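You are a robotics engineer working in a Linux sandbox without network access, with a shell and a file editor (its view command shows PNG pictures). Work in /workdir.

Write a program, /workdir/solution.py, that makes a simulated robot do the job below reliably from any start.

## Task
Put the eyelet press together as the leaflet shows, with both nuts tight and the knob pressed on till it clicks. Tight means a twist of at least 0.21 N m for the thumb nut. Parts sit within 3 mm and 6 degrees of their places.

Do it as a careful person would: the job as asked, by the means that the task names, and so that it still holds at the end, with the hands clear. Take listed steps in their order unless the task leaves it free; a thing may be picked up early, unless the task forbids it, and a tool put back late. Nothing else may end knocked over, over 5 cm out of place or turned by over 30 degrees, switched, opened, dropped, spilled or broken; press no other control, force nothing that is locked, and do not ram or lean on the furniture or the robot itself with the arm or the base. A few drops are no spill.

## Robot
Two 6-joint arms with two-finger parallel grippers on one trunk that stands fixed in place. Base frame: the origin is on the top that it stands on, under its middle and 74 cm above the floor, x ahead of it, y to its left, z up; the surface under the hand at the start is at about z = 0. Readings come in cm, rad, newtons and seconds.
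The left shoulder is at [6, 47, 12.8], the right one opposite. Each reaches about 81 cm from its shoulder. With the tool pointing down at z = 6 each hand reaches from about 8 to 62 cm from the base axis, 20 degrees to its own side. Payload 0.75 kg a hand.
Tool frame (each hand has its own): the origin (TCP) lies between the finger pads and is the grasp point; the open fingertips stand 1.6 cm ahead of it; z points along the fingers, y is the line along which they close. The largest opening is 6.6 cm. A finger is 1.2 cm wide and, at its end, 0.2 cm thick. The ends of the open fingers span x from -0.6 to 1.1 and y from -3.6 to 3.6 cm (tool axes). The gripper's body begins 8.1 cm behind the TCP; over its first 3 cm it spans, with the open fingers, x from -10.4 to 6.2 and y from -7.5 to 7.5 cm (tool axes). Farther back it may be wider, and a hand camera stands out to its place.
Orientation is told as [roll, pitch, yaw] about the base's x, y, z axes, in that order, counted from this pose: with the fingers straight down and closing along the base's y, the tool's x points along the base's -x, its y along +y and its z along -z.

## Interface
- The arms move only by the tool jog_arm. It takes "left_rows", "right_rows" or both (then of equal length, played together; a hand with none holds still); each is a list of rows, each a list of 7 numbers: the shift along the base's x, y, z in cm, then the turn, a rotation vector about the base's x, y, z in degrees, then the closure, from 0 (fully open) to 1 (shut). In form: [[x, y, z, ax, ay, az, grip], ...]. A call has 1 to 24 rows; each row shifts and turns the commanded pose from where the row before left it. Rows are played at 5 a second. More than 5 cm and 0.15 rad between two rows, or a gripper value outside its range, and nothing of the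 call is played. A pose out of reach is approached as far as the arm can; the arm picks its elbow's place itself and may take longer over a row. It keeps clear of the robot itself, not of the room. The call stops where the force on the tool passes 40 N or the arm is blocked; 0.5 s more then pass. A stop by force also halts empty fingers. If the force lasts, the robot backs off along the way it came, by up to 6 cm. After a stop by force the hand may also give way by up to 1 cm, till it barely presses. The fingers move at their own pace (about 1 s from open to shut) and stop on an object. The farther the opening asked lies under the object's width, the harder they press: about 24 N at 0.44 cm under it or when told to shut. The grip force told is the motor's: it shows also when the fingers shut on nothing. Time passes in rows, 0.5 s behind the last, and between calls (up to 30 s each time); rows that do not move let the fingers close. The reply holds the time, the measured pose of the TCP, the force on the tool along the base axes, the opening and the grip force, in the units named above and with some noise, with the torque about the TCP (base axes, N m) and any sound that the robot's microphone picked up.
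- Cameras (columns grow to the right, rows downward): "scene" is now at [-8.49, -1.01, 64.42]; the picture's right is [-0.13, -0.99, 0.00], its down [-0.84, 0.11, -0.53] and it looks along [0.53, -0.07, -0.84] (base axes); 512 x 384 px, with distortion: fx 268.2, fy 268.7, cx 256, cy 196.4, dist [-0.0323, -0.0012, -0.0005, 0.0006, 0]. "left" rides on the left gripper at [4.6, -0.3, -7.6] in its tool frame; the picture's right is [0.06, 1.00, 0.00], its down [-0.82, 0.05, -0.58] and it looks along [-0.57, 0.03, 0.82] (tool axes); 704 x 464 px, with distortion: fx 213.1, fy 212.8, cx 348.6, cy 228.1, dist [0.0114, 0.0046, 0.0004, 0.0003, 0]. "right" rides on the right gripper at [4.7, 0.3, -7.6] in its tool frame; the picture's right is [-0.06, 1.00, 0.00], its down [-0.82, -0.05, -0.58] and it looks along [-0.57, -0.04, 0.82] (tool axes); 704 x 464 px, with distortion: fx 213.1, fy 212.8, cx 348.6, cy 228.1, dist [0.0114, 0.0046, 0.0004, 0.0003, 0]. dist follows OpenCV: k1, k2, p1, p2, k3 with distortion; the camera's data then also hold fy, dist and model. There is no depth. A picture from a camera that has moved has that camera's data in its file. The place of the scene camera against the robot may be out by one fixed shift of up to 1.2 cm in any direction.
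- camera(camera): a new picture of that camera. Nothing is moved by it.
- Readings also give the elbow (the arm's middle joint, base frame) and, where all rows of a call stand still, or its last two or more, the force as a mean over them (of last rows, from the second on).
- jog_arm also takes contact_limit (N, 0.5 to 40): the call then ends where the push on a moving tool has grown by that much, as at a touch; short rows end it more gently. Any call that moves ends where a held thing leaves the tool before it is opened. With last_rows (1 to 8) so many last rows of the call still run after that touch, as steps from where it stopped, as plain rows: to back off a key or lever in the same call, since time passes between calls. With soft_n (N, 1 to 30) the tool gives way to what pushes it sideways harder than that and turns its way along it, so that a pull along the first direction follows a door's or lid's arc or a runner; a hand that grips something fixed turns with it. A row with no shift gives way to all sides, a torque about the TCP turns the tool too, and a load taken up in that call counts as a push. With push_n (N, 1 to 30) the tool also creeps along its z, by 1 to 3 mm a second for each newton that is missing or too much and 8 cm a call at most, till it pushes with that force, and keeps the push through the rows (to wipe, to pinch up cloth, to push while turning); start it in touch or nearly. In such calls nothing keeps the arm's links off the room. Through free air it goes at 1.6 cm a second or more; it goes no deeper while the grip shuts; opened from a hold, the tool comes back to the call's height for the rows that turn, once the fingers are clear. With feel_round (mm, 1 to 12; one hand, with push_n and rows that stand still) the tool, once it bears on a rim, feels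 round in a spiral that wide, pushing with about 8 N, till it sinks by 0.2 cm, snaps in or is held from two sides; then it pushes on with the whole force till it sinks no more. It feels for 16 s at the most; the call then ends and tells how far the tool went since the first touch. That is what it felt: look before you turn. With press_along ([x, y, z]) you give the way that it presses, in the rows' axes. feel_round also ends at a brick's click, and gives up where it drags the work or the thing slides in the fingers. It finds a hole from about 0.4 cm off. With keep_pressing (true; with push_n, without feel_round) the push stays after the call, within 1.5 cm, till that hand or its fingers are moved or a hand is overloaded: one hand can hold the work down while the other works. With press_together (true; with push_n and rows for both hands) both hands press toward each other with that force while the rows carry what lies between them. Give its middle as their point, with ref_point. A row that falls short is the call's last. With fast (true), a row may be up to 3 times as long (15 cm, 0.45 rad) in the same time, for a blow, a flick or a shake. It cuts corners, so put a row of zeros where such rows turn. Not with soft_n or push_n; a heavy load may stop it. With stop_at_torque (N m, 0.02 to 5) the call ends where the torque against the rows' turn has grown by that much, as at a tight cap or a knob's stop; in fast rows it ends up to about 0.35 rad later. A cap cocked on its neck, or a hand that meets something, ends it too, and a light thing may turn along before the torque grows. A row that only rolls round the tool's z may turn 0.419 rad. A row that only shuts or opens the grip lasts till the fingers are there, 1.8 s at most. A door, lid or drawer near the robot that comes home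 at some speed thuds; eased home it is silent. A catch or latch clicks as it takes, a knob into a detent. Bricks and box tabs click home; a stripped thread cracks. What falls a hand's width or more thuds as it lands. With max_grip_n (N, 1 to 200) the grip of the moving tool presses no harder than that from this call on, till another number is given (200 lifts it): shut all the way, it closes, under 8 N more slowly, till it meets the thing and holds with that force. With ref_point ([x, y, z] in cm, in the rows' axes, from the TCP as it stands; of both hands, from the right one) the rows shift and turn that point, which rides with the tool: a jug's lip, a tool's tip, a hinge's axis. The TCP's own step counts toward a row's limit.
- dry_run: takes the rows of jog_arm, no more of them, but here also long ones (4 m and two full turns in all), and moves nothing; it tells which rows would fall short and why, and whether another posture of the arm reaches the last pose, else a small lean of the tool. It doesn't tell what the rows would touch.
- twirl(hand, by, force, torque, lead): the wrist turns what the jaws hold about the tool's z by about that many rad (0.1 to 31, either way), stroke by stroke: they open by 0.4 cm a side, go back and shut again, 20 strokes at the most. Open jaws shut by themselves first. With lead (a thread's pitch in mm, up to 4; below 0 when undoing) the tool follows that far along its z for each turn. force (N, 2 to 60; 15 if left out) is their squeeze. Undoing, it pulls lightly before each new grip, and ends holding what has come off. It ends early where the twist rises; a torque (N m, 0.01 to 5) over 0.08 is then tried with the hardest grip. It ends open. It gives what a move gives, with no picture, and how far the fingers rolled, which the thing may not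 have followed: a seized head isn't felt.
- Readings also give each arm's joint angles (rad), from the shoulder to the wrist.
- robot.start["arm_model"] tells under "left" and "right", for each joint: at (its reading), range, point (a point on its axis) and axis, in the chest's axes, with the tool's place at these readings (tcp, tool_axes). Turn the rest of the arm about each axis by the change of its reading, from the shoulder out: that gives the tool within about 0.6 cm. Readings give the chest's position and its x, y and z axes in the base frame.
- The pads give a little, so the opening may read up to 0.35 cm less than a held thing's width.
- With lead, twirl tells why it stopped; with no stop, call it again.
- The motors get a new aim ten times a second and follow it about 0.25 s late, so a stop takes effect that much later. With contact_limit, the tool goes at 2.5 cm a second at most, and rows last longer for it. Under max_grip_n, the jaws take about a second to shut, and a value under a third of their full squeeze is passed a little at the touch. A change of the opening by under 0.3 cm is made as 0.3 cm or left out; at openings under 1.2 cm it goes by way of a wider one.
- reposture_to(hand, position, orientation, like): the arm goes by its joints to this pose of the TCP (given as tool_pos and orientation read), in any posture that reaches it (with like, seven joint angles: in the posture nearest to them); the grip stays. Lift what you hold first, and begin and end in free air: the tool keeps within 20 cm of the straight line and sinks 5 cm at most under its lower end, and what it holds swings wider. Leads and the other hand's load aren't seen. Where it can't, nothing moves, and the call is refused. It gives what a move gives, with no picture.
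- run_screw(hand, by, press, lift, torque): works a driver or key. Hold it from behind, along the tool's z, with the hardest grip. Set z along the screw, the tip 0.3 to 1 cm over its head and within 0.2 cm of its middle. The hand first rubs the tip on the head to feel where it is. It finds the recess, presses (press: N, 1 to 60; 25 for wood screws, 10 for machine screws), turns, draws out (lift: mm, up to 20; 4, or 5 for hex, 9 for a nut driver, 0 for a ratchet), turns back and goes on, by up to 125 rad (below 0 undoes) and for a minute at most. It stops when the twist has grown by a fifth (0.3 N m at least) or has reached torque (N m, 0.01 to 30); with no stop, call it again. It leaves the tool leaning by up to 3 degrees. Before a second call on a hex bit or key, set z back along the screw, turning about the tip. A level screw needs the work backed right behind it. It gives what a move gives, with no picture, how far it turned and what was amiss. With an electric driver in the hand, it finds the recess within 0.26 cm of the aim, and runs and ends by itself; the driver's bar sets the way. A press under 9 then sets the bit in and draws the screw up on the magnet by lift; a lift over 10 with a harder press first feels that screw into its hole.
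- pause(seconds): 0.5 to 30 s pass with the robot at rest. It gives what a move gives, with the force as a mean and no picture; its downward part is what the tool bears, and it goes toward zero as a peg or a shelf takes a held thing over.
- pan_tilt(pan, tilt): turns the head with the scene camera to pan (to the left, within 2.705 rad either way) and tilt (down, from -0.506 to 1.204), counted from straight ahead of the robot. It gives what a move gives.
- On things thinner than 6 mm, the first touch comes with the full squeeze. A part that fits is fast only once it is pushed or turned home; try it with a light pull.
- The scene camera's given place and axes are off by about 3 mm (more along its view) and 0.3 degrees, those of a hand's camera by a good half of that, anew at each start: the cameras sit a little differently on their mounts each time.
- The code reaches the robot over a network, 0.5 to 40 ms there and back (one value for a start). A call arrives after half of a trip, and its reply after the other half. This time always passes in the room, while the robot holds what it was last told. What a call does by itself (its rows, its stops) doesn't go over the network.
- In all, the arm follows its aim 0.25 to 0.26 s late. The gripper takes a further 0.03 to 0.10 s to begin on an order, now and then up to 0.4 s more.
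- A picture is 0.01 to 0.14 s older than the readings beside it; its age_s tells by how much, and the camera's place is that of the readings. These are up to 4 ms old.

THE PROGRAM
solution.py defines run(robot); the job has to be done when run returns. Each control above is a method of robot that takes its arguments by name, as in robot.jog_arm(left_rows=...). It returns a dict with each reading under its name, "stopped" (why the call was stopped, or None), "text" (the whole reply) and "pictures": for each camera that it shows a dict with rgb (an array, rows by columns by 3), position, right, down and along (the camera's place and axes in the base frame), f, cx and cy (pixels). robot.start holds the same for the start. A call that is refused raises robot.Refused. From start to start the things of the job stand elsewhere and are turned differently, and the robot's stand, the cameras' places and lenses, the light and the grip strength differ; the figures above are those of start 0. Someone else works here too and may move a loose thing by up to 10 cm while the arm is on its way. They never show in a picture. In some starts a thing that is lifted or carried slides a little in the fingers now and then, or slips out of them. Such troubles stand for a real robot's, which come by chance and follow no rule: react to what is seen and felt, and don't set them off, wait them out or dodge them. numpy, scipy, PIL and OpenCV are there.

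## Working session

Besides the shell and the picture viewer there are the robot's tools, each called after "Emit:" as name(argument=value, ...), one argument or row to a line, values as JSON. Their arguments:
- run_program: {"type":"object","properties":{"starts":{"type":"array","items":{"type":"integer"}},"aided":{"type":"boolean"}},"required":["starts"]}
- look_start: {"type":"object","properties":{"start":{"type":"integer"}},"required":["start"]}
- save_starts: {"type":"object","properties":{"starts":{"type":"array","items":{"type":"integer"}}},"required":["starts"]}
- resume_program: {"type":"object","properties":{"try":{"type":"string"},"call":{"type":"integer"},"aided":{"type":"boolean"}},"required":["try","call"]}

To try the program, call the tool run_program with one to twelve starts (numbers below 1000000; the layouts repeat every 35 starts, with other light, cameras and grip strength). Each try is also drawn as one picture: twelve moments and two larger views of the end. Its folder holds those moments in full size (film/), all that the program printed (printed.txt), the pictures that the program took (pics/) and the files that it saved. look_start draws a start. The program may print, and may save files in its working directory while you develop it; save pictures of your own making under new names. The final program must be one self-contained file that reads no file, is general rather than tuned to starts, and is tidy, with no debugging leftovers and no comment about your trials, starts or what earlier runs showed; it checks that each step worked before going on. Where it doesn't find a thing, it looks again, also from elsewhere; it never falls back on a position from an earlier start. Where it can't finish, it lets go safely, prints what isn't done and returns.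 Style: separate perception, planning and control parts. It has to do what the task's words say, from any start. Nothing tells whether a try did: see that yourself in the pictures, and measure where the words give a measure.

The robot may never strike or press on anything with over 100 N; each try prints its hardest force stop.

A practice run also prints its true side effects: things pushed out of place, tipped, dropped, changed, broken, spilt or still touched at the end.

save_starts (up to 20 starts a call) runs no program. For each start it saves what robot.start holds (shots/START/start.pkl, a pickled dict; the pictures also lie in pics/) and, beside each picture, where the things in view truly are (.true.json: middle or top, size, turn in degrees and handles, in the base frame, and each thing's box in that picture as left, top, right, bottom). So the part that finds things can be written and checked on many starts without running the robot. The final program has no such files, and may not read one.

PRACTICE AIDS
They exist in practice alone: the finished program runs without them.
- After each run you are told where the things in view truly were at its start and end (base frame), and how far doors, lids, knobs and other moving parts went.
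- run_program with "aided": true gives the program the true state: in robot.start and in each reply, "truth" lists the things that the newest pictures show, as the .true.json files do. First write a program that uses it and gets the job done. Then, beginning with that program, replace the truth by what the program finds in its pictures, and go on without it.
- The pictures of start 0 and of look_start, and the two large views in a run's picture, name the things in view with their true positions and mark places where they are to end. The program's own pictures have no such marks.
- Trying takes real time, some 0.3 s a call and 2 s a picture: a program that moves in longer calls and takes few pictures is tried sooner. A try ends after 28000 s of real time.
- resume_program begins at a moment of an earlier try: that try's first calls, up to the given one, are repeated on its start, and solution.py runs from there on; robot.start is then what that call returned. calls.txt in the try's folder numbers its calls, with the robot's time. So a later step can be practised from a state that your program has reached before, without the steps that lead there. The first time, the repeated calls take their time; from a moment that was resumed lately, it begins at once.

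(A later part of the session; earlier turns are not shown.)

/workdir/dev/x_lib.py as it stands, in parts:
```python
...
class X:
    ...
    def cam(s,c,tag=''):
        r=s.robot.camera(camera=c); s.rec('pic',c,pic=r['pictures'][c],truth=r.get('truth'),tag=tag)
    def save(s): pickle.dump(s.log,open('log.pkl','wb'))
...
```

View /workdir/view/a.png

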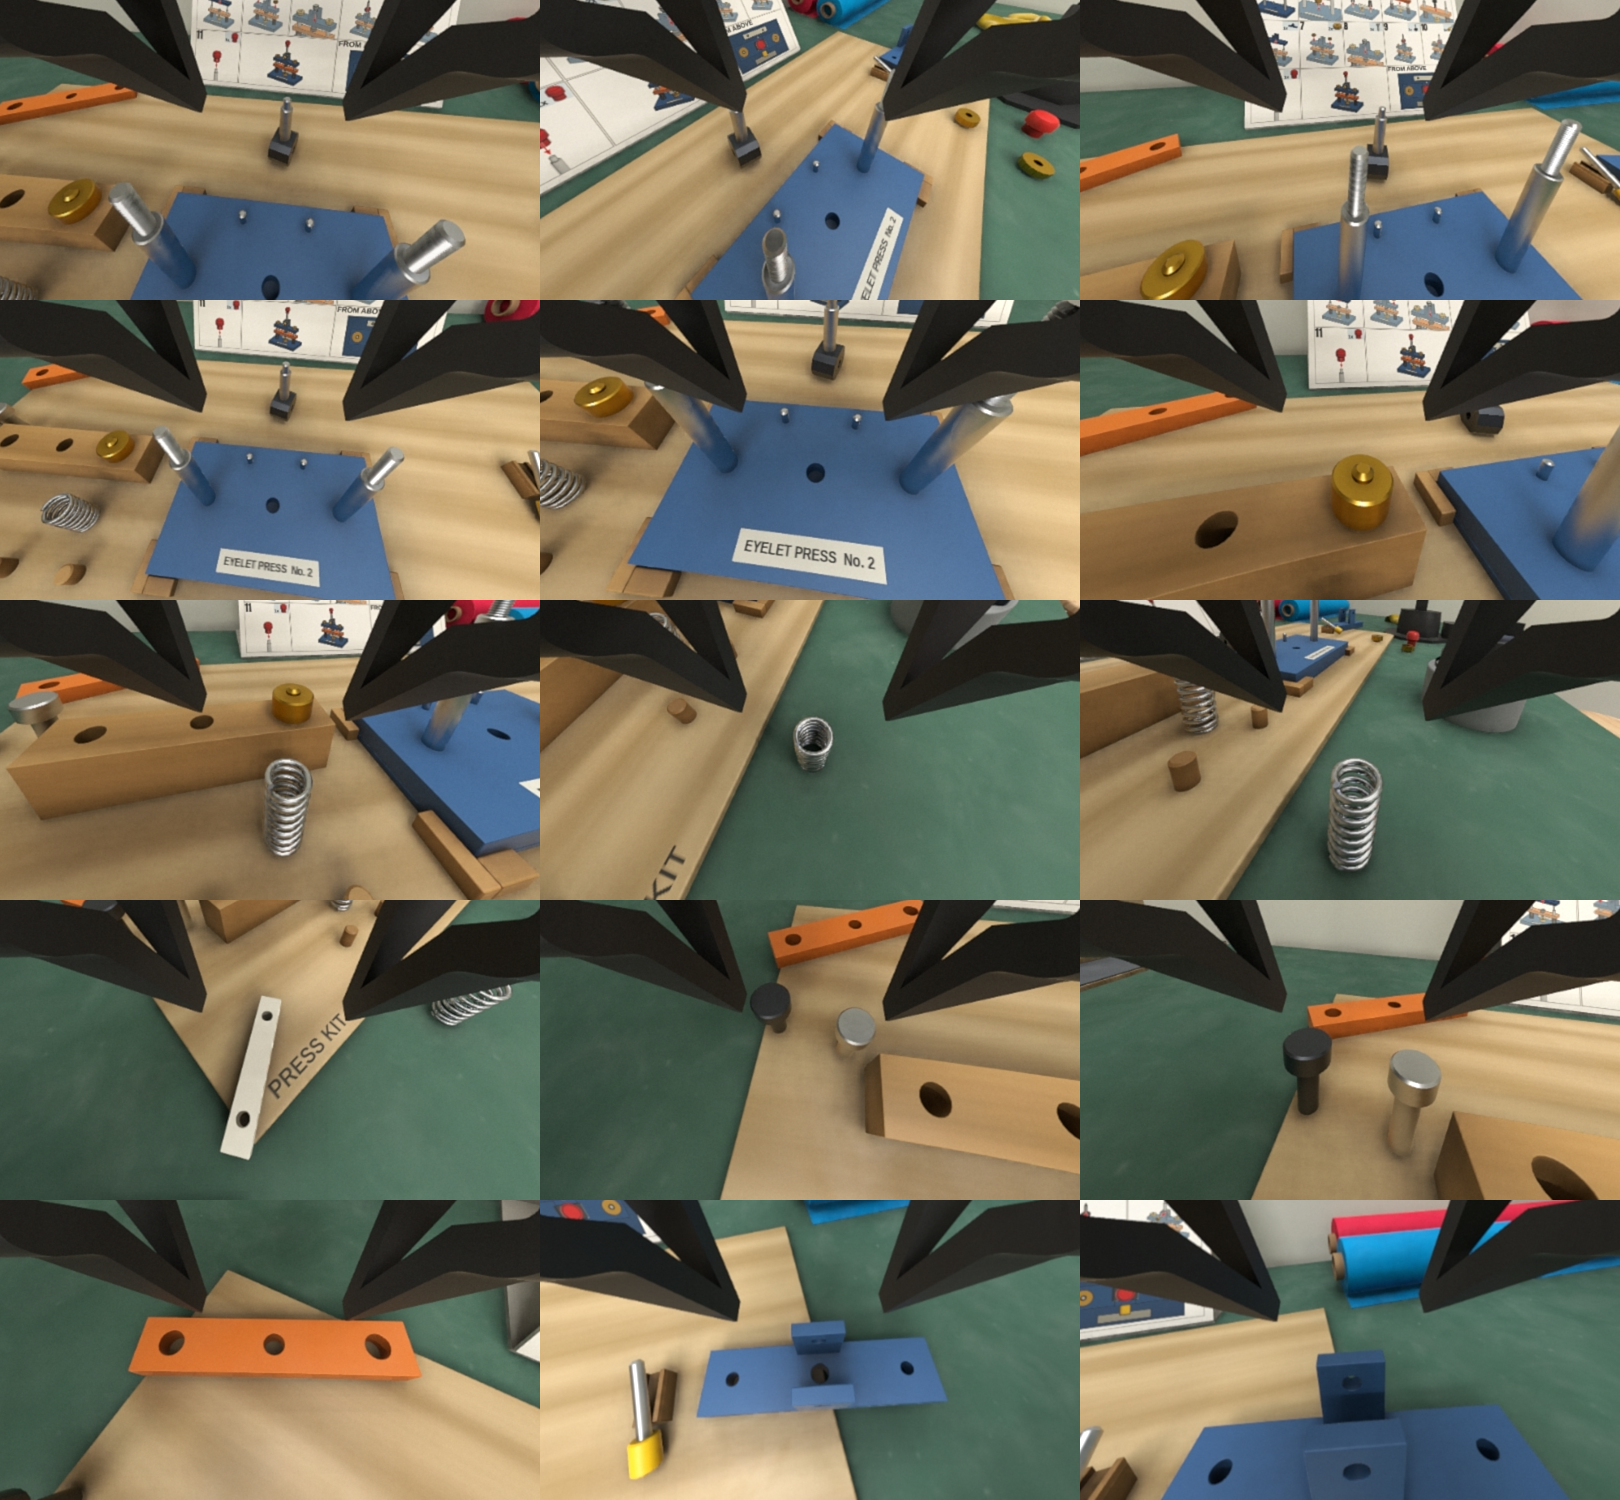

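View /workdir/view/b.png

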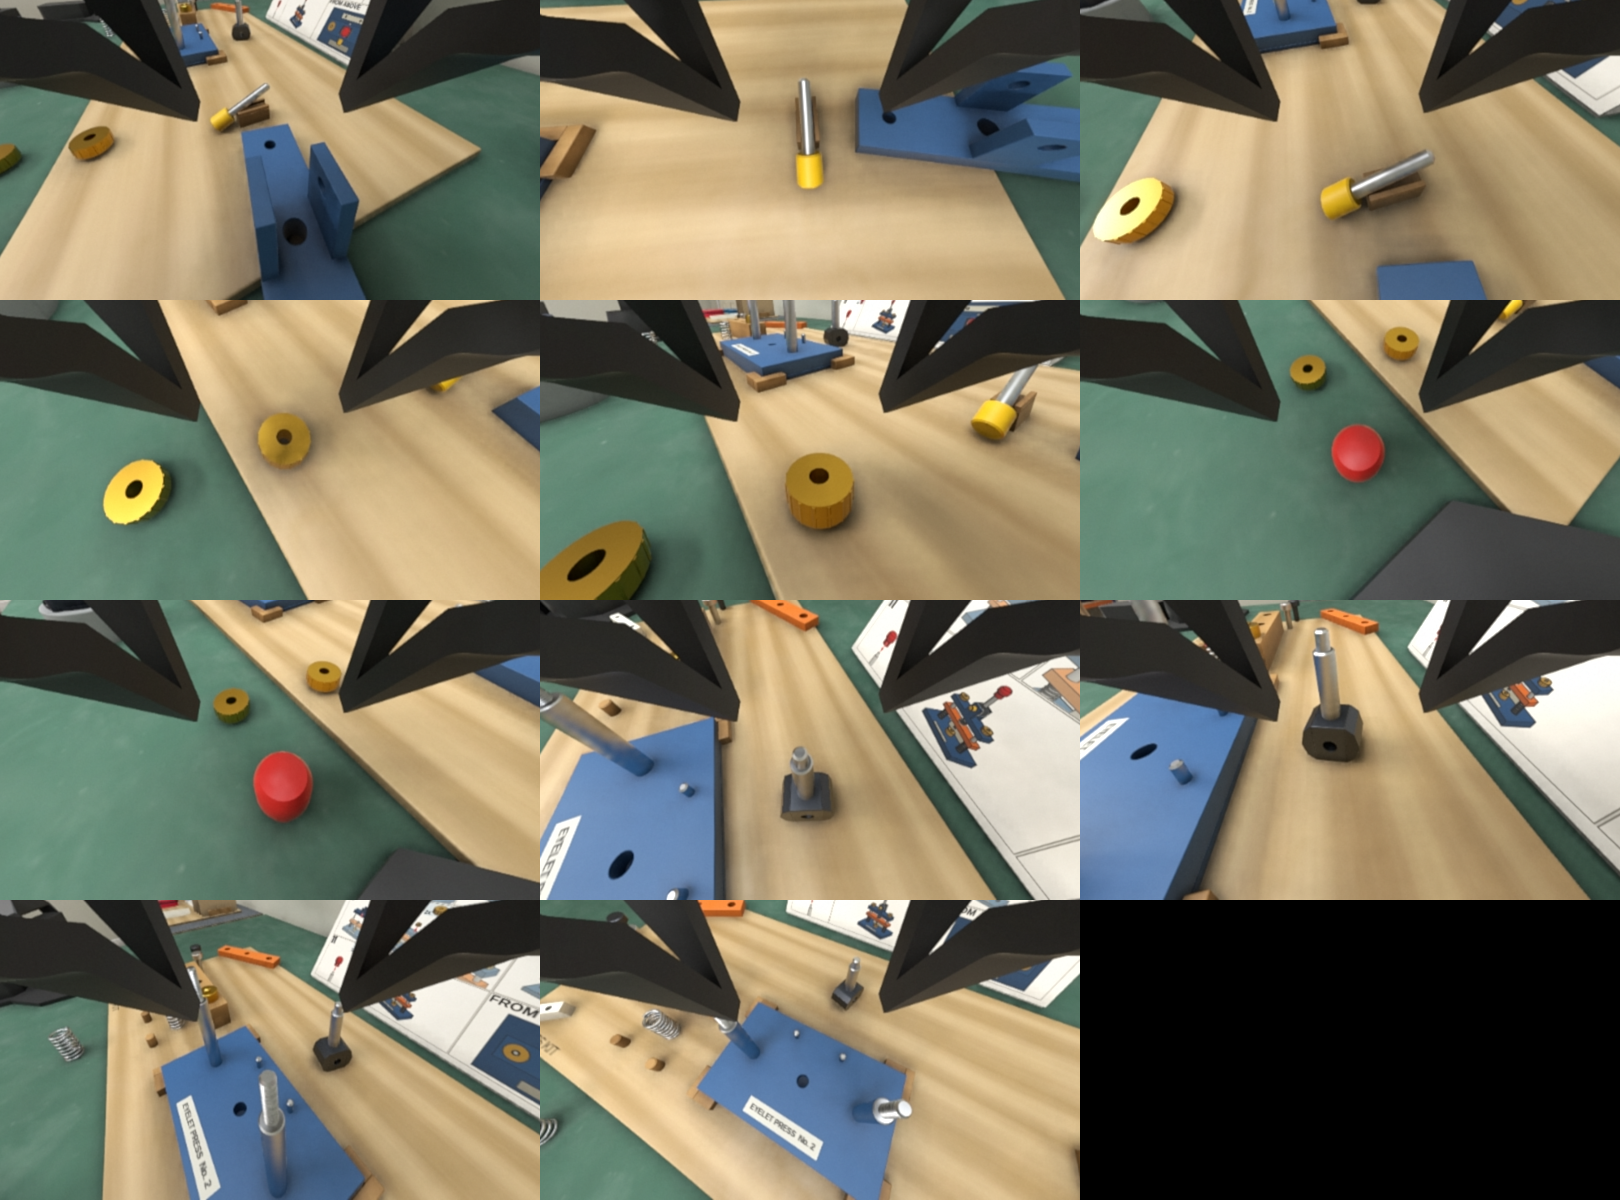

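```bash
mkdir -p /workdir/src && cd /workdir && cat > src/a_geom.py <<'E'
import itertools

import cv2
import numpy as np
from scipy import ndimage

# ======================================================================================
# Geometry. Lengths are in cm, angles in rad, poses are 4 x 4 matrices.
# ======================================================================================

EX, EY, EZ = np.eye(3)
DEG = np.pi / 180
norm = np.linalg.norm


def unit(v):
    v = np.asarray(v, float)
    return v / np.maximum(norm(v, axis=-1, keepdims=True), 1e-12)


def rot(vector):
    return cv2.Rodrigues(np.asarray(vector, float))[0]


def rotvec(matrix):
    return cv2.Rodrigues(np.ascontiguousarray(matrix[:3, :3]))[0].ravel()


def pose(position=(0, 0, 0), rotation=None):
    T = np.eye(4)
    T[:3, 3] = position
    if rotation is not None:
        T[:3, :3] = rotation
    return T


def inv(T):
    return pose(-T[:3, :3].T @ T[:3, 3], T[:3, :3].T)


def apply(T, points):
    return np.asarray(points) @ T[:3, :3].T + T[:3, 3]


def shifted(T, shift):
    return pose(T[:3, 3] + shift, T[:3, :3])


def nudged(T, step):
    """T shifted by step[:3] and turned about its own origin by step[3:], in world axes."""
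    return pose(T[:3, 3] + step[:3], rot(step[3:]) @ T[:3, :3])


def gap(A, B):
    """The step that nudges pose A to pose B."""
    return np.r_[B[:3, 3] - A[:3, 3], rotvec(B[:3, :3] @ A[:3, :3].T)]


def swing(a, b):
    """The shortest rotation that takes direction a to direction b."""
    a, b = unit(a), unit(b)
    axis = np.cross(a, b)
    if norm(axis) < 1e-9:
        axis = np.cross(a, EX if abs(a[0]) < 0.9 else EY)
    return rot(unit(axis) * angle_between(a, b))


def angle_between(a, b):
    return float(np.arccos(np.clip(unit(a) @ unit(b), -1, 1)))


def yaw_of(T):
    return float(np.arctan2(T[1, 0], T[0, 0]))


class Shape:
    """A rigid thing made of convex blocks and cylinders, with the edges that a camera sees."""

    FACES = 10

    def __init__(self, spacing=0.08):
        self.spacing = spacing
        self.blocks = np.zeros((0, self.FACES, 4))   # face normals and offsets
        self.cylinders = np.zeros((0, 8))            # middle, axis, half length, radius
        self.edges = np.zeros((0, 14))               # point, tangent, two normals, two weights
        self.flanks = np.zeros((0, 7))               # x, y, z, radius, normal (out, up), weight
        self.corners = np.zeros((0, 3))

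    def _edge(self, points, tangent, normal_a, normal_b, outline, crease):
        n = len(points)
        columns = [np.broadcast_to(c, (n, 3)) for c in (points, tangent, normal_a, normal_b)]
        rows = np.hstack(columns + [np.broadcast_to([outline, crease], (n, 2))])
        self.edges = np.vstack([self.edges, rows])

    def _steps(self, length):
        n = max(1, int(round(length / self.spacing)))
        return (np.arange(n)[:, None] + 0.5) / n

    def line(self, a, b, normal_a, normal_b, outline=1.0, crease=1.0):
        a, b = np.asarray(a, float), np.asarray(b, float)
        self._edge(a + self._steps(norm(b - a)) * (b - a), unit(b - a), normal_a, normal_b,
                   outline, crease)
        return self

    def ring(self, centre, normal, radius, weight=1.0):
        """The rim of a hole in a flat face."""
        phi = 2 * np.pi * self._steps(2 * np.pi * radius)
        u, v, _ = swing(EZ, normal).T
        out = np.cos(phi) * u + np.sin(phi) * v
        self._edge(centre + radius * out, np.cross(normal, out), normal, normal, weight, weight)
        return self

    def loft(self, bottom, top, weight=1.0, crease=0.5):
        """A convex block between two polygons that have equally many corners."""
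        bottom, top = np.asarray(bottom, float), np.asarray(top, float)
        n, middle = len(bottom), (bottom + top).mean(0) / 2
        faces = [np.array([bottom[i - 1], bottom[i], top[i], top[i - 1]]) for i in range(n)]
        planes = []
        for face in faces + [bottom, top]:
            normal = unit(np.cross(face, np.roll(face, -1, 0)).sum(0))
            normal *= np.sign(normal @ (face.mean(0) - middle))
            planes.append(np.r_[normal, (face @ normal).max()])
        planes = np.array(planes)
        self.blocks = np.vstack([self.blocks, planes[None, np.arange(self.FACES) % (n + 2)]])
        self.corners = np.vstack([self.corners, bottom, top])
        for i in range(n):
            for a, b, other in ((bottom[i - 1], bottom[i], n), (top[i - 1], top[i], n + 1),
                                (bottom[i], top[i], (i + 1) % n)):
                self.line(a, b, planes[i, :3], planes[other, :3], weight, weight * crease)
        return self

    def box(self, x, y, z, **weights):
        plan = [(x[0], y[0]), (x[1], y[0]), (x[1], y[1]), (x[0], y[1])]
        return self.loft([(*p, z[0]) for p in plan], [(*p, z[1]) for p in plan], **weights)

    def lathe(self, profile, at=(0, 0), weight=1.0, crease=0.5):
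        """A turned solid about an upright axis; profile lists (radius, z) from the bottom up."""
        profile = np.array([(0, profile[0][1]), *profile, (0, profile[-1][1])], float)
        runs = np.diff(profile, axis=0)
        normals = unit(runs[:, ::-1] * [1, -1])
        for start, run, normal in zip(profile, runs, normals):
            if run[1] > 0:
                radius, z = start + run / 2
                row = [*at, z, 0, 0, 1, run[1] / 2, radius - abs(run[0]) / 2]
                self.cylinders = np.vstack([self.cylinders, row])
                rows = [[*at, z, r, *normal, weight] for r, z in start + self._steps(norm(run)) * run]
                self.flanks = np.vstack([self.flanks, rows])
        for (radius, z), below, above in zip(profile[1:], normals, normals[1:]):
            phi = 2 * np.pi * self._steps(2 * np.pi * radius)
            out = np.cos(phi) * EX + np.sin(phi) * EY
            circle = np.r_[at, z] + radius * out
            sharp = below @ above < 0.3
            self._edge(circle, np.cross(EZ, out), below[0] * out + below[1] * EZ,
                       above[0] * out + above[1] * EZ, weight, weight * crease * sharp)
            self.corners = np.vstack([self.corners, circle[::max(1, len(circle) // 16)]])
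        return self

    def contour(self, eye):
        """Points, tangents, outward normals and weights of the edges that face the eye."""
        e = self.edges
        sight = unit(eye - e[:, :3])
        a, b = (sight * e[:, 6:9]).sum(1), (sight * e[:, 9:12]).sum(1)
        outline = (a > 0) != (b > 0)
        weight = np.where(outline, e[:, 12], e[:, 13] * (np.minimum(a, b) > 0.12))
        outward = (e[:, 6:9] + e[:, 9:12]) * outline[:, None]
        found = [np.c_[e[:, :6], outward, weight][weight > 0]]
        f = self.flanks
        to_eye = eye - f[:, :3]
        cosine = (f[:, 3] - f[:, 5] / f[:, 4] * to_eye[:, 2]) / (norm(to_eye[:, :2], axis=1) + 1e-9)
        f, to_eye, cosine = (v[np.abs(cosine) < 1] for v in (f, to_eye, cosine))
        for side in (-1, 1):
            phi = (np.arctan2(to_eye[:, 1], to_eye[:, 0]) + side * np.arccos(cosine))[:, None]
            out = np.cos(phi) * EX + np.sin(phi) * EY
            found.append(np.c_[f[:, :3] + f[:, 3:4] * out, f[:, 4:5] * EZ - f[:, 5:6] * out,
                               f[:, 4:5] * out + f[:, 5:6] * EZ, f[:, 6]])
        found = np.vstack(found)
        return found[:, :3], found[:, 3:6], found[:, 6:9], found[:, 9]

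    def entry(self, eye, points, grow=-0.02):
        """How far along each sight line from eye to a point (1 at the point) the shape begins."""
        ray = points - eye
        first = np.full(len(ray), np.inf)
        with np.errstate(divide="ignore", invalid="ignore"):
            for planes in self.blocks:
                speed = ray @ planes[:, :3].T + 1e-12
                t = (planes[:, 3] + grow - planes[:, :3] @ eye) / speed
                near = np.where(speed < 0, t, 0).max(1)
                far = np.where(speed > 0, t, np.inf).min(1)
                first = np.where(near < far, np.minimum(first, near), first)
            for c in self.cylinders:
                start, axis = eye - c[:3], c[3:6]
                height, climb = start @ axis, ray @ axis + 1e-12
                t0, t1 = (-c[6] - grow - height) / climb, (c[6] + grow - height) / climb
                qa = (ray * ray).sum(1) - climb ** 2
                qb = ray @ start - climb * height
                root = np.sqrt(qb ** 2 - qa * (start @ start - height ** 2 - (c[7] + grow) ** 2))
                near = np.maximum(np.maximum(np.minimum(t0, t1), (-qb - root) / qa), 0)
                far = np.minimum(np.maximum(t0, t1), (-qb + root) / qa)
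                first = np.where(near < far, np.minimum(first, near), first)
        return first

    def distance(self, points):
        """A lower bound of each point's distance from the shape; below zero inside it."""
        d = np.full(len(points), np.inf)
        for planes in self.blocks:
            d = np.minimum(d, (points @ planes[:, :3].T - planes[:, 3]).max(1))
        for c in self.cylinders:
            offset = points - c[:3]
            height = offset @ c[3:6]
            across = np.sqrt(np.maximum((offset * offset).sum(1) - height ** 2, 0)) - c[7]
            along = np.abs(height) - c[6]
            d = np.minimum(d, np.where((across > 0) & (along > 0), np.hypot(across, along),
                                       np.maximum(across, along)))
        return d
E
cat > dev/fit0.py <<'E'
exec(open('/workdir/src/a_geom.py').read())
import pickle
from PIL import Image
class Cam:
    def __init__(s,p):
        s.rgb=p['rgb']; R=np.c_[p['right'],p['down'],p['along']]; u,_,v=np.linalg.svd(R)
        s.read=pose(p['position'],u@v); s.T=s.read.copy(); s.f=np.array([p['f'],p['fy']]); s.c=np.array([p['cx'],p['cy']])+C0; s.k=p['dist']
        s.im=cv2.GaussianBlur(s.rgb.astype(np.float32),(0,0),0.6)
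    def proj(s,P,T=None):
        X=apply(inv(s.T if T is None else T),P); z=np.maximum(X[...,2],0.5); x=X[...,0]/z; y=X[...,1]/z; r=np.minimum(x*x+y*y,6); k=s.k
        g=1+k[0]*r+k[1]*r*r
        return np.stack([x*g+2*k[2]*x*y+k[3]*(r+2*x*x),y*g+k[2]*(r+2*y*y)+2*k[3]*x*y],-1)*s.f+s.c
C0=np.array([0.,0.])
def fmask(cam):
    m=np.zeros(cam.rgb.shape[:2],np.uint8)
    if m.shape[1]==704:
        cv2.fillPoly(m,[np.array([[0,225],[130,210],[284,172],[286,210],[200,464],[0,464]]),np.array([[704,225],[570,210],[412,172],[410,210],[500,464],[704,464]])],1)
    return m
def samples(cam,sh,T,others=(),step=3):
    eye=apply(inv(T),cam.T[:3,3]); P,t,o,w=sh.contour(eye); Pw=apply(T,P)
    uv=cam.proj(Pw); d=cam.proj(apply(T,P+0.01*t))-uv; L=norm(d,axis=1)*100*sh.spacing
    H,W=cam.rgb.shape[:2]; ok=(uv[:,0]>3)&(uv[:,0]<W-4)&(uv[:,1]>3)&(uv[:,1]<H-4)&(apply(inv(cam.T),Pw)[:,2]>1)
    c=np.floor(np.cumsum(np.minimum(L/step,1)*ok)); ok&=np.diff(c,prepend=0)>0
    i=np.where(ok)[0]; i=i[fmask(cam)[uv[i,1].astype(int),uv[i,0].astype(int)]==0]
    for s2,T2 in [(sh,T)]+list(others):
        Ti=inv(T2); i=i[s2.entry(apply(Ti,cam.T[:3,3]),apply(Ti,Pw[i]))>1]
    n=unit(d[i][:,::-1]*[1,-1])
    return P[i],uv[i],n,w[i],t[i]
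def match(cam,uv,n,rng):
    s=np.arange(-rng-1,rng+1.01,0.5); q=(uv[:,None]+n[:,None]*s[:,None]).astype(np.float32)
    pr=cv2.remap(cam.im,q[...,0],q[...,1],cv2.INTER_CUBIC,borderMode=cv2.BORDER_REPLICATE)
    g=norm(pr[:,2:]-pr[:,:-2],axis=2); s=s[1:-1]
    pk=(g[:,1:-1]>=g[:,2:])&(g[:,1:-1]>g[:,:-2]); sc=np.where(pk,np.sqrt(g[:,1:-1])*np.exp(-0.5*(s[1:-1]/(0.7*rng))**2),0)
    j=sc.argmax(1)+1; r=np.arange(len(g)); a,b,c=g[r,j-1],g[r,j],g[r,j+1]
    off=s[j]+0.5*0.5*(a-c)/np.minimum(a-2*b+c,-1e-6)
    return np.where(sc.max(1)>0,off,0),np.where(sc.max(1)>0,np.clip((b-3)/15,0,1),0)
def fitcam(cam,items,rngs=(25,18,12,8,5,3,2,2),):
    for rng in rngs:
        A=[]
        for k,(sh,T) in enumerate(items):
            P,uv,n,w,_=samples(cam,sh,T,items[:k]+items[k+1:])
            if len(P)==0: continue
            off,c=match(cam,uv,n,rng); A.append((apply(T,P),uv+n*off[:,None],n,w*c))
        P,m,n,w=[np.concatenate(a) for a in zip(*A)]
        for it in range(5):
            r=((m-cam.proj(P))*n).sum(1)
            J=np.stack([((cam.proj(P,nudged(cam.T,1e-4*e))-cam.proj(P))*n).sum(1)/1e-4 for e in np.eye(6)],1)
            ww=w/(1+(r/max(0.5,rng/4))**2)**2/max(1,rng/2)**2
            Pi=np.diag([1,1,1,100,100,100.])
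            cam.T=nudged(cam.T,np.linalg.solve(J.T@(J*ww[:,None])+Pi,J.T@(ww*r)+Pi@gap(cam.T,cam.read)))
    return np.sqrt((ww*r*r).sum()/ww.sum()),(w*(abs(r)<1)).sum()/len(w)
def draw(cam,items,sc=2,crop=None):
    im=cv2.resize(cam.rgb,None,fx=sc,fy=sc,interpolation=cv2.INTER_CUBIC); U=[]
    for k,(sh,T) in enumerate(items):
        P,uv,n,w,_=samples(cam,sh,T,items[:k]+items[k+1:]); U.append(uv)
        for p in (uv+0.5)*sc-0.5: cv2.circle(im,(int(round(p[0])),int(round(p[1]))),1,(255,0,255),-1)
    if crop:
        c=(U[0].min(0)+U[0].max(0))/2*sc; im=cv2.getRectSubPix(im,crop,(float(c[0]),float(c[1])))
    return im[::-1,::-1]
def sheet(ims,cols,name='a'):
    h=max(i.shape[0] for i in ims); w=max(i.shape[1] for i in ims); M=np.zeros((h*((len(ims)+cols-1)//cols),w*min(cols,len(ims)),3),np.uint8)
    for k,i in enumerate(ims): M[h*(k//cols):h*(k//cols)+i.shape[0],w*(k%cols):w*(k%cols)+i.shape[1]]=i
    Image.fromarray(M).save(f'/workdir/view/{name}.png')
def load(run):
    import glob
    return pickle.load(open(glob.glob(f'/workdir/runs/{run}*/log.pkl')[0],'rb'))
E
cat > dev/t1.py <<'E'
exec(open('/workdir/dev/fit0.py').read())
def bed(h=2.0,py=6.0,r1=.7,r2=.4,zs=11.6,rh=.6,gx=4.0,gy=2.6,gr=.3,gh=1.0,lx0=-4.6,lx1=-3.0,ly=4,px=0):
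    s=Shape(0.1).box((-5.5,5.5),(-9.5,9.5),(0,h)).ring([px,0,h],EZ,rh)
    for y in (-1,1):
        s.lathe([(r1,h),(r1,zs),(r2,zs),(r2,14.8)],(px,y*py)); s.lathe([(gr,h),(gr,h+gh)],(gx,y*gy))
    c=[(lx0,-ly,h),(lx1,-ly,h),(lx1,ly,h),(lx0,ly,h)]
    for i in range(4): s.line(c[i-1],c[i],EZ,EZ)
    return s
log=load('007'); ims=[]
it=[(bed(),pose([24,-3,.9])),(Shape(.4).box((-16.5,16.5),(-38,38),(0,.9)),pose([29,-3,0]))]
for e in log:
    if e['kind']=='pic' and e['tag'] in('bed','post'):
        c=Cam(e['pic']); q=fitcam(c,it); g=gap(c.read,c.T); print(e['h'],np.round(q,2),g[:3].round(2),(g[3:]/DEG).round(2)); ims.append(draw(c,it,1.5,(700,450)))
sheet(ims[1:],2)
E
python3 dev/t1.py
```

```text
left [0.26 0.46] [-0.02  0.1  -0.18] [-1.28  0.93  2.81]
left [0.25 0.63] [-0.17 -0.01  0.09] [-0.94  1.96  3.33]
left [0.26 0.54] [-0.31 -0.28 -0.17] [-0.95  1.37  4.07]
left [0.21 0.54] [-0.27  0.09 -0.2 ] [-0.83  0.51  2.88]
left [0.21 0.55] [-0.13  0.36 -0.14] [-1.59  0.85  3.28]
right [0.23 0.63] [-0.28 -0.05 -0.26] [ 1.24  0.72 -0.18]
right [0.23 0.71] [-0.   -0.02 -0.1 ] [1.34 1.52 0.41]
```

View /workdir/view/a.png

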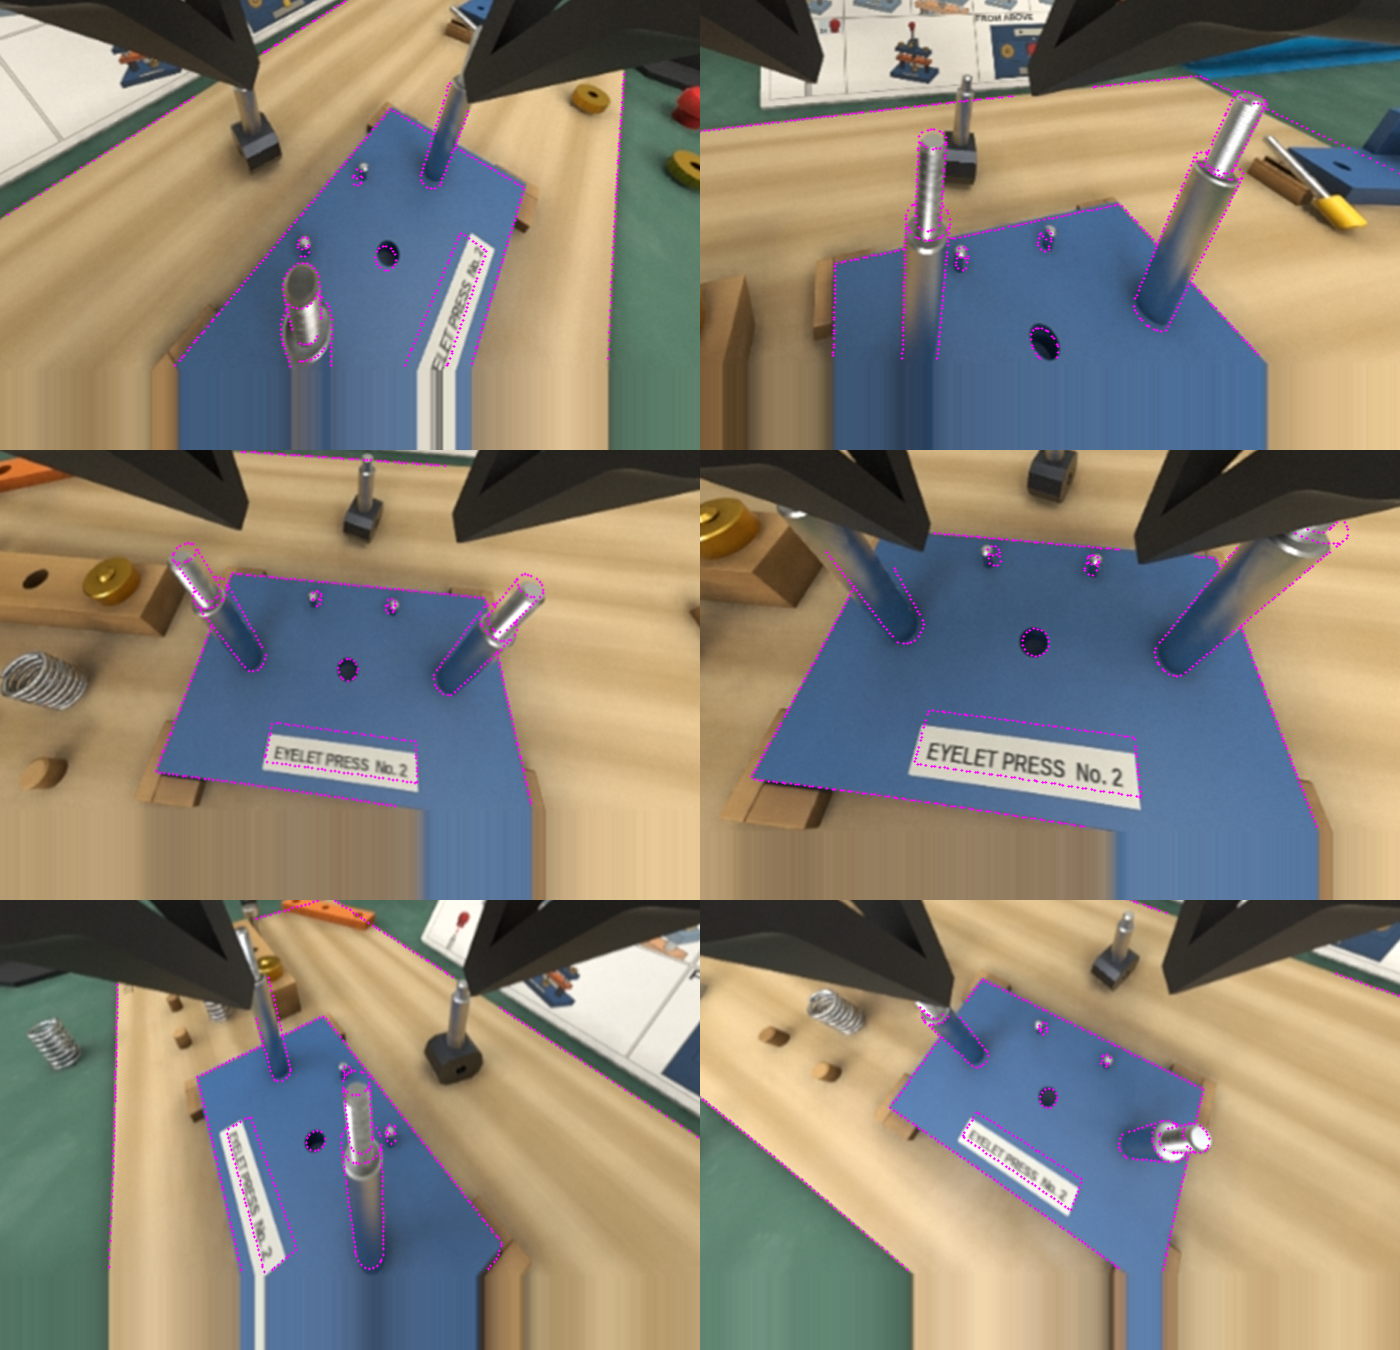

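```bash
cd /workdir && cat > dev/calib.py <<'E'
exec(open('/workdir/dev/fit0.py').read())
from scipy.spatial import cKDTree
import inspect
def calib(fn,cams,T,fixed=(),ctx=(),rngs=(8,5,3,2,2,1.5,1.5),init={},c0=False,camprior=1,Ts=None,quiet=False):
    par={k:v.default for k,v in inspect.signature(fn).parameters.items()}; par.update(init); names=[k for k in par if k not in fixed]
    global C0
    for rng in rngs:
        sh=fn(**par); shs=[fn(**{**par,k:par[k]+0.002}) for k in names]
        N=len(names)+2; n_all=N+6*len(cams); Js=[];rs=[];ws=[]
        for ci,cam in enumerate(cams):
            if Ts is not None: T=Ts[ci]
            items=[(sh,T)]+list(ctx)
            for k,(s,Tk) in enumerate(items):
                P,uv,n,w,t=samples(cam,s,Tk,items[:k]+items[k+1:],step=2 if k==0 else 5)
                if len(P)==0: continue
                off,c=match(cam,uv,n,rng); J=np.zeros((len(P),n_all)); Pw=apply(Tk,P)
                J[:,N+6*ci:N+6*ci+6]=np.stack([((cam.proj(Pw,nudged(cam.T,1e-4*e))-uv)*n).sum(1)/1e-4 for e in np.eye(6)],1)
                J[:,N-2:N]=n*c0
                if k==0:
                    for j,s2 in enumerate(shs):
                        P2,t2,_,_=s2.contour(apply(inv(Tk),cam.T[:3,3])); dd,i=cKDTree(np.c_[P2,t2*.2]).query(np.c_[P,t*.2])
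                        dP=P2[i]-P; tm=unit(t+t2[i]); dP-=tm*(dP*tm).sum(1)[:,None]; dP*=(norm(dP,axis=1)<0.006)[:,None]
                        J[:,j]=((cam.proj(apply(Tk,P+dP))-uv)*n).sum(1)/0.002
                Js.append(J);rs.append(off);ws.append(w*c)
        J,r0,w=np.vstack(Js),np.concatenate(rs),np.concatenate(ws); x=np.zeros(n_all)
        Pi=np.diag([4]*N+[1,1,1,100,100,100]*len(cams))*1.0
        for it in range(6):
            r=r0-J@x; ww=w/(1+(r/max(0.5,rng/2))**2)**2/0.3**2/max(1,rng/2)**2
            H=J.T@(J*ww[:,None])+Pi; x=np.linalg.solve(H,J.T@(ww*r0))
        for j,k in enumerate(names): par[k]+=x[j]
        for ci,cam in enumerate(cams): cam.T=nudged(cam.T,x[N+6*ci:N+6*ci+6]); cam.c=cam.c+x[N-2:N]
    sd=np.sqrt(np.diag(np.linalg.inv(H)))
    if not quiet: print(fn.__name__,' '.join(f'{k}={par[k]:.3f}({sd[j]:.3f})' for j,k in enumerate(names)),'c',cams[0].c.round(2),'inl',round((w*(abs(r)<.7)).sum()/w.sum(),2))
    return fn(**par)
E
cat > dev/t2.py <<'E'
exec(open('/workdir/dev/calib.py').read())
def bed(h=2.0,py=6.0,r1=.7,r2=.4,zs=11.0,zt=14.6,rh=.6,gx=4.0,gy=2.6,gr=.3,gh=1.0,lx0=-4.9,lx1=-3.3,ly=4,px=0,bx=5,by=0,bh=0):
    s=Shape(0.1).box((-5.5,5.5),(-9.5,9.5),(0,h)).ring([px,0,h],EZ,rh)
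    for y in (-1,1):
        s.lathe([(r1,h),(r1,zs),(r2,zs),(r2,zt)],(px,y*py)); s.lathe([(gr,h),(gr,h+gh)],(gx,y*gy))
    c=[(lx0,-ly,h),(lx1,-ly,h),(lx1,ly,h),(lx0,ly,h)]
    for i in range(4): s.line(c[i-1],c[i],EZ,EZ)
    s.box((bx-16.5,bx+16.5),(by-38,by+38),(-.9,bh))
    return s
log=load('007'); T=pose([24,-3,.9]); cams=[]
for e in log:
    if e['kind']=='pic' and e['tag'] in('bed','post','cam','bd'):
        c=Cam(e['pic']); fitcam(c,[(bed(),T)]); cams.append(c)
sh=calib(bed,cams,T,c0=True)
for c in cams: g=gap(c.read,c.T); print(g[:3].round(2),(g[3:]/DEG).round(2))
sheet([draw(cams[2],[(sh,T)],4)[-1000:,1100:2500]],1)
E
time python3 dev/t2.py
```

```text
bed h=2.153(0.004) py=6.210(0.001) r1=0.695(0.000) r2=0.394(0.001) zs=11.100(0.005) zt=14.638(0.006) rh=0.636(0.001) gx=3.822(0.002) gy=2.800(0.002) gr=0.287(0.001) gh=1.260(0.005) lx0=-4.915(0.001) lx1=-3.492(0.001) ly=4.032(0.002) px=0.008(0.001) bx=5.010(0.002) by=-0.004(0.009) bh=-0.064(0.005) c [348.21 227.68] inl 0.95
[-0.07  0.01 -0.09] [-1.18  1.13  2.89]
[-0.19  0.21 -0.06] [-0.99  1.93  3.19]
[-0.14  0.13 -0.19] [-1.66  1.72  3.02]
[-0.06 -0.01 -0.04] [-0.7   1.09  2.85]
[-0.07  0.01 -0.  ] [-0.71  1.13  3.24]
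[-0.18  0.18 -0.17] [-1.83  1.52  3.55]
[ 0.1  -0.15 -0.29] [1.68 1.05 0.06]
[ 0.12 -0.12 -0.21] [ 1.61  0.38 -0.92]
[-0.07 -0.03 -0.26] [ 1.21  1.05 -0.2 ]
[-0.06 -0.12 -0.2 ] [1.33 1.45 0.38]
real	0m8.137s
user	0m8.976s
sys	0m0.208s
```

View /workdir/view/a.png

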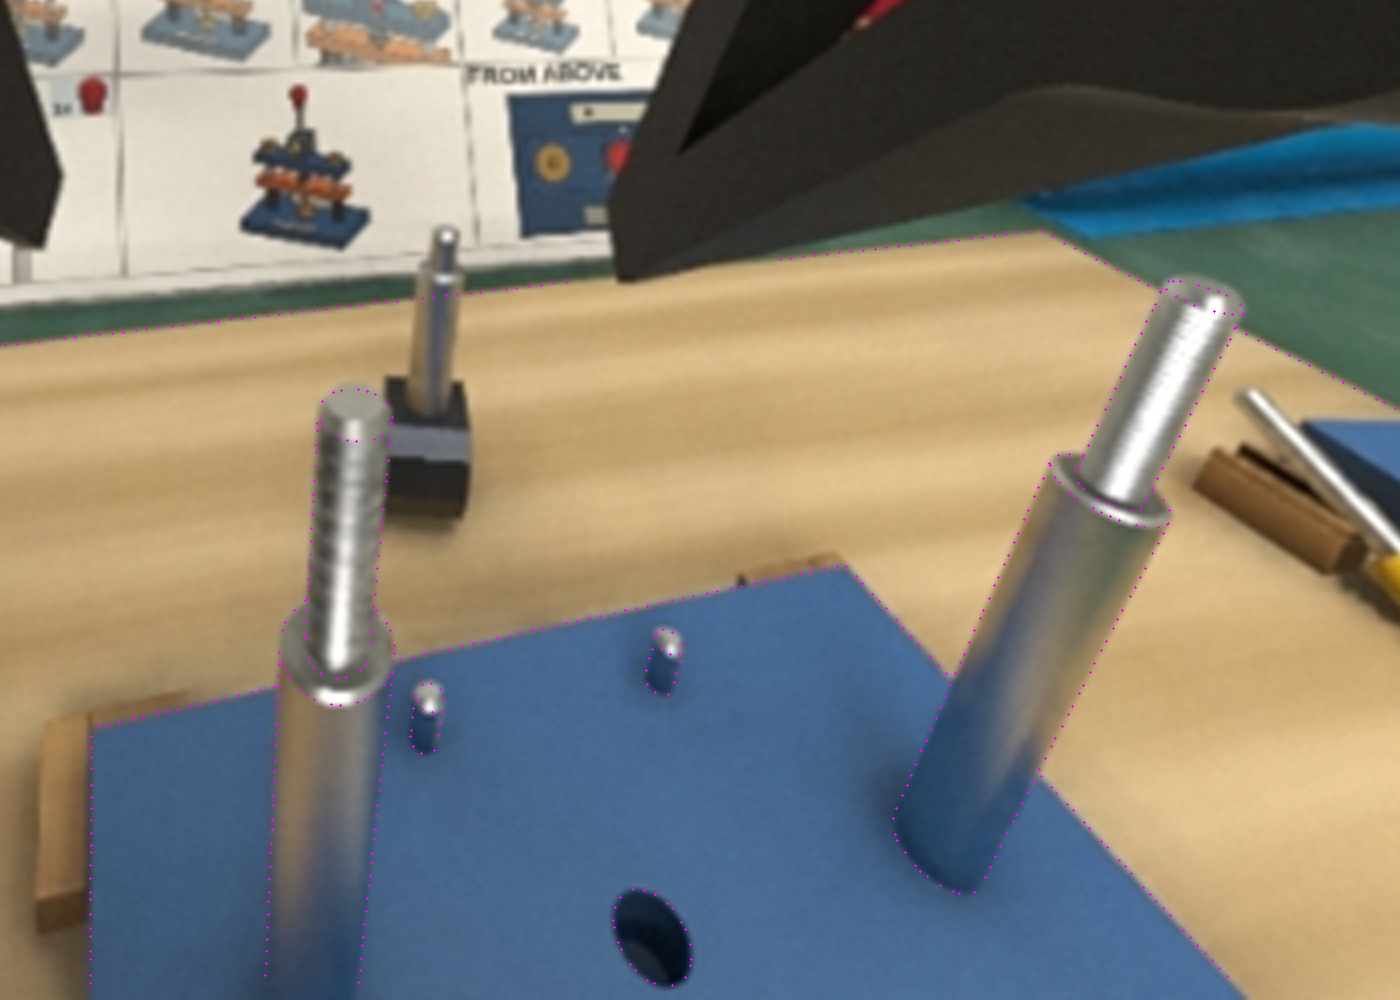

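```bash
cd /workdir && sed -i 's/C0=np.array(\[0.,0.\])/C0=np.array([-.5,-.5])/' dev/fit0.py && cat > dev/shapes0.py <<'E'
def bed(h=2.2,py=6.2,r1=.7,r2=.4,zs=11.2,zt=14.8,ch=.1,rh=.64,gx=3.8,gy=2.8,gr=.3,gh=1.3,lx0=-4.9,lx1=-3.5,ly=4):
    s=Shape(0.1).box((-5.5,5.5),(-9.5,9.5),(0,h)).ring([0,0,h],EZ,rh)
    for y in (-1,1):
        s.lathe([(r1,h),(r1,zs-.06),(r1-.06,zs),(r2,zs),(r2,zt-ch),(r2-ch,zt)],(0,y*py)); s.lathe([(gr,h),(gr,h+gh)],(gx,y*gy))
    c=[(lx0,-ly,h),(lx1,-ly,h),(lx1,ly,h),(lx0,ly,h)]
    for i in range(4): s.line(c[i-1],c[i],EZ,EZ)
    return s
def board(x0=1,x1=5,y0=14,y1=30,zt=4.0,h1=21.5,h2=27,hx=3,hr=.8,px=-6.5,py0=17,py1=23,pr=.6,ph=1.5):
    s=Shape(.2).box((-11.5,21.5),(-38,38),(-.9,0)).box((x0,x1),(y0,y1),(0,zt)).ring([hx,h1,zt],EZ,hr).ring([hx,h2,zt],EZ,hr)
    for y in (py0,py1): s.lathe([(pr,0),(pr,ph)],(px,y))
    return s
def bd(r=1.4,z0=1.4,z1=3.0,c=.1,rn=.4,zn=3.4): return Shape(.05).lathe([(r,z0),(r,z1-c),(r-c,z1),(rn,z1),(rn,zn)])
def eg(hy=2.8,hr=.36,h=1.8,w=.7): return Shape(.05).box((-w,w),(-4.2,4.2),(0,h)).ring([0,hy,h],EZ,hr).ring([0,-hy,h],EZ,hr)
def sp(r=1.1,ri=.85,h=4.6,z0=0): return Shape(.05).lathe([(r-.1,z0),(r,z0+.1),(r,h-.1),(r-.1,h)]).ring([0,0,h-.12],EZ,ri)
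def ram(hy=6.2,hr=.8,cr=.62,h=1.6,w=1.6): return Shape(.05).box((-w,w),(-8.2,8.2),(0,h)).ring([0,hy,h],EZ,hr).ring([0,-hy,h],EZ,hr).ring([0,0,h],EZ,cr)
def td(r0=.4,zc=.15,rs=.55,z1=3.6,r=1.2,c=.1): return Shape(.05).lathe([(r0,0),(rs,zc),(rs,z1),(r,z1),(r,4.6-c),(r-c,4.6)])
def pl(r0=.4,zc=.15,rs=.55,z1=4.2,r=1.05,c=.1): return Shape(.05).lathe([(r0,0),(rs,zc),(rs,z1),(r,z1),(r,5-c),(r-c,5)])
def hd(h=1.8,w=2.1,hy=6.2,hr=.48,cr=.65,cy=1.4,ci=1.35,ph=4.8,pr=.45,top=6.2):
    s=Shape(.05).box((-w,w),(-8.2,8.2),(0,h)).ring([0,hy,h],EZ,hr).ring([0,-hy,h],EZ,hr).ring([0,0,h],EZ,cr)
    s.box((ci,w),(-cy,cy),(h,top)).box((-w,-ci),(-cy,cy),(h,top))
    for x,n in ((w,1),(ci,-1),(-ci,1),(-w,-1)): s.ring([x,0,ph],n*EX,pr)
    return s
def nut(r=1.4,hr=.42,h=1.5): return Shape(.05).lathe([(r,0),(r,h)]).ring([0,0,h],EZ,hr)
def pin(rh=.8,lh=1.8,rs=.38,r0=.25,c=.2,ch=.1): return Shape(.05).lathe([(r0,0),(rs,c),(rs,6.5-lh),(rh,6.5-lh),(rh,6.5-ch),(rh-ch,6.5)])
def cam(w=1.25,a=1.2,b=2.0,z1=.8,z2=2.6,a2=1.2,z3=3.4,hz=1.4,hr=.45,rr=.55,zr=8,rt=.33,c=.08):
    o=[(-a,0),(a,0),(b,z1),(b,z2),(a2,z3),(-a2,z3),(-b,z2),(-b,z1)]
    return Shape(.05).loft([(-w,*p) for p in o],[(w,*p) for p in o]).lathe([(rr,z3),(rr,zr),(rt,zr),(rt,9.2-c),(rt-c,9.2)]).ring([w,0,hz],EX,hr).ring([-w,0,hz],-EX,hr)
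def kn(r0=1.1,z1=1.2,z2=1.8,z3=3.0,r3=1.1): return Shape(.05).lathe([(r0,0),(r0,z1),(1.5,z2),(1.5,z3),(r3,3.6)])
E
cat > dev/t3.py <<'E'
exec(open('/workdir/dev/calib.py').read()); exec(open('/workdir/dev/shapes0.py').read())
log=load('007'); B=pose([24,-3,.9]); cams={}
for e in log:
    if e['kind']=='pic':
        c=Cam(e['pic']); c.read=c.T=nudged(c.read,np.r_[0,0,-.15,np.array([-1,1.3,3] if e['h']=='left' else [1.4,1,0])*DEG]); q=fitcam(c,[(bed(),B),(board(),B)],(12,8,5,3,2,2)); cams.setdefault(e['tag'],[]).append(c)
bo=calib(board,cams['bed']+cams['sp']+cams['bd']+cams['tdpl'],B,ctx=[(bed(),B)],rngs=(15,12,8,8,5,3,2,2))
ctx=[(bed(),B),(bo,B)]; ims=[]
Z=lambda a:rot(EZ*a*DEG)
pinR=Z(-2)@rot(EY*-117*DEG)
for fn,tag,T,fx in [(bd,'bd',pose([27,13,3.5]),['r']),(eg,'eg',pose([15.3,32.3,.9],Z(36)),['h']),(sp,'sp',pose([8.5,18.6,0]),['h']),(ram,'ram',pose([41.3,28.5,.9],Z(26)),['h']),(td,'tdpl',pose([30.9,33.9,.9]),[]),(pl,'tdpl',pose([29.8,28.9,.9]),[]),(hd,'hd',pose([27.9,-40.6,.9],Z(169)),[]),(nut,'nut',pose([15.4,-26.5,.9]),[]),(pin,'pin',pose(np.array([28.6,-29,3.1])-3.25*pinR[:,2],pinR),[]),(cam,'cam',pose([36.1,-3.3,.9],Z(72)),[]),(kn,'kn',pose([7.1,-31.8,0]),[])]:
    cs=cams[tag][1:] if tag=='sp' else cams[tag]
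    if tag=='cam': cs=cs+cams['bed'][-2:]+cams['post']
    if tag=='bd': cs=cs+cams['sp'][:1]+cams['post']
    import copy; cs=[copy.copy(c) for c in cs]
    for c in cs: fitcam(c,ctx,(8,5,3,2))
    sh=calib(fn,cs,T,fixed=fx,ctx=ctx)
    for c in cs[:3]: ims.append(draw(c,[(sh,T)],3,(330,330) if fn not in(hd,ram,eg) else (330,330)))
sheet(ims,5)
E
time python3 dev/t3.py
```

```text
board x0=1.204(0.002) x1=4.797(0.003) y0=13.542(0.003) y1=30.543(0.004) zt=3.990(0.003) h1=22.035(0.004) h2=26.674(0.007) hx=3.003(0.003) hr=0.715(0.002) px=-6.097(0.005) py0=17.138(0.010) py1=23.582(0.010) pr=0.590(0.004) ph=0.042(0.012) c [348.1 227.6] inl 0.91
bd z0=1.514(0.005) z1=2.986(0.009) c=0.068(0.010) rn=0.296(0.003) zn=3.428(0.006) c [348.1 227.6] inl 0.92
eg hy=2.805(0.004) hr=0.341(0.003) w=0.695(0.002) c [348.1 227.6] inl 0.95
sp r=0.914(0.002) ri=0.919(0.003) z0=0.029(0.015) c [348.1 227.6] inl 0.71
ram hy=6.214(0.003) hr=0.745(0.002) cr=0.636(0.003) w=1.591(0.001) c [348.1 227.6] inl 0.94
td r0=0.400(0.500) zc=0.171(0.015) rs=0.568(0.003) z1=3.600(0.011) r=1.155(0.003) c=0.010(0.010) c [348.1 227.6] inl 0.85
pl r0=0.392(0.500) zc=0.067(0.025) rs=0.592(0.003) z1=3.842(0.009) r=1.042(0.002) c=0.181(0.008) c [348.1 227.6] inl 0.9
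hd h=1.783(0.006) w=2.096(0.001) hy=6.215(0.002) hr=0.450(0.001) cr=0.649(0.002) cy=1.580(0.001) ci=1.306(0.001) ph=4.436(0.013) pr=0.149(0.009) top=6.130(0.007) c [348.1 227.6] inl 0.95
nut r=1.429(0.002) hr=0.425(0.002) h=1.171(0.006) c [348.1 227.6] inl 0.83
pin rh=0.754(0.003) lh=1.763(0.008) rs=0.227(0.002) r0=0.146(0.500) c=-0.596(0.032) ch=-0.039(0.007) c [348.1 227.6] inl 0.82
cam w=1.200(0.003) a=1.215(0.013) b=1.714(0.004) z1=0.768(0.023) z2=2.675(0.010) a2=1.059(0.006) z3=3.303(0.006) hz=1.525(0.010) hr=0.441(0.006) rr=0.626(0.002) zr=7.934(0.007) rt=0.382(0.003) c=0.055(0.012) c [348.1 227.6] inl 0.91
kn r0=1.171(0.006) z1=1.200(0.500) z2=1.299(0.018) z3=2.780(0.010) r3=1.039(0.500) c [348.1 227.6] inl 0.84
real	0m12.869s
user	0m15.603s
sys	0m0.299s
```

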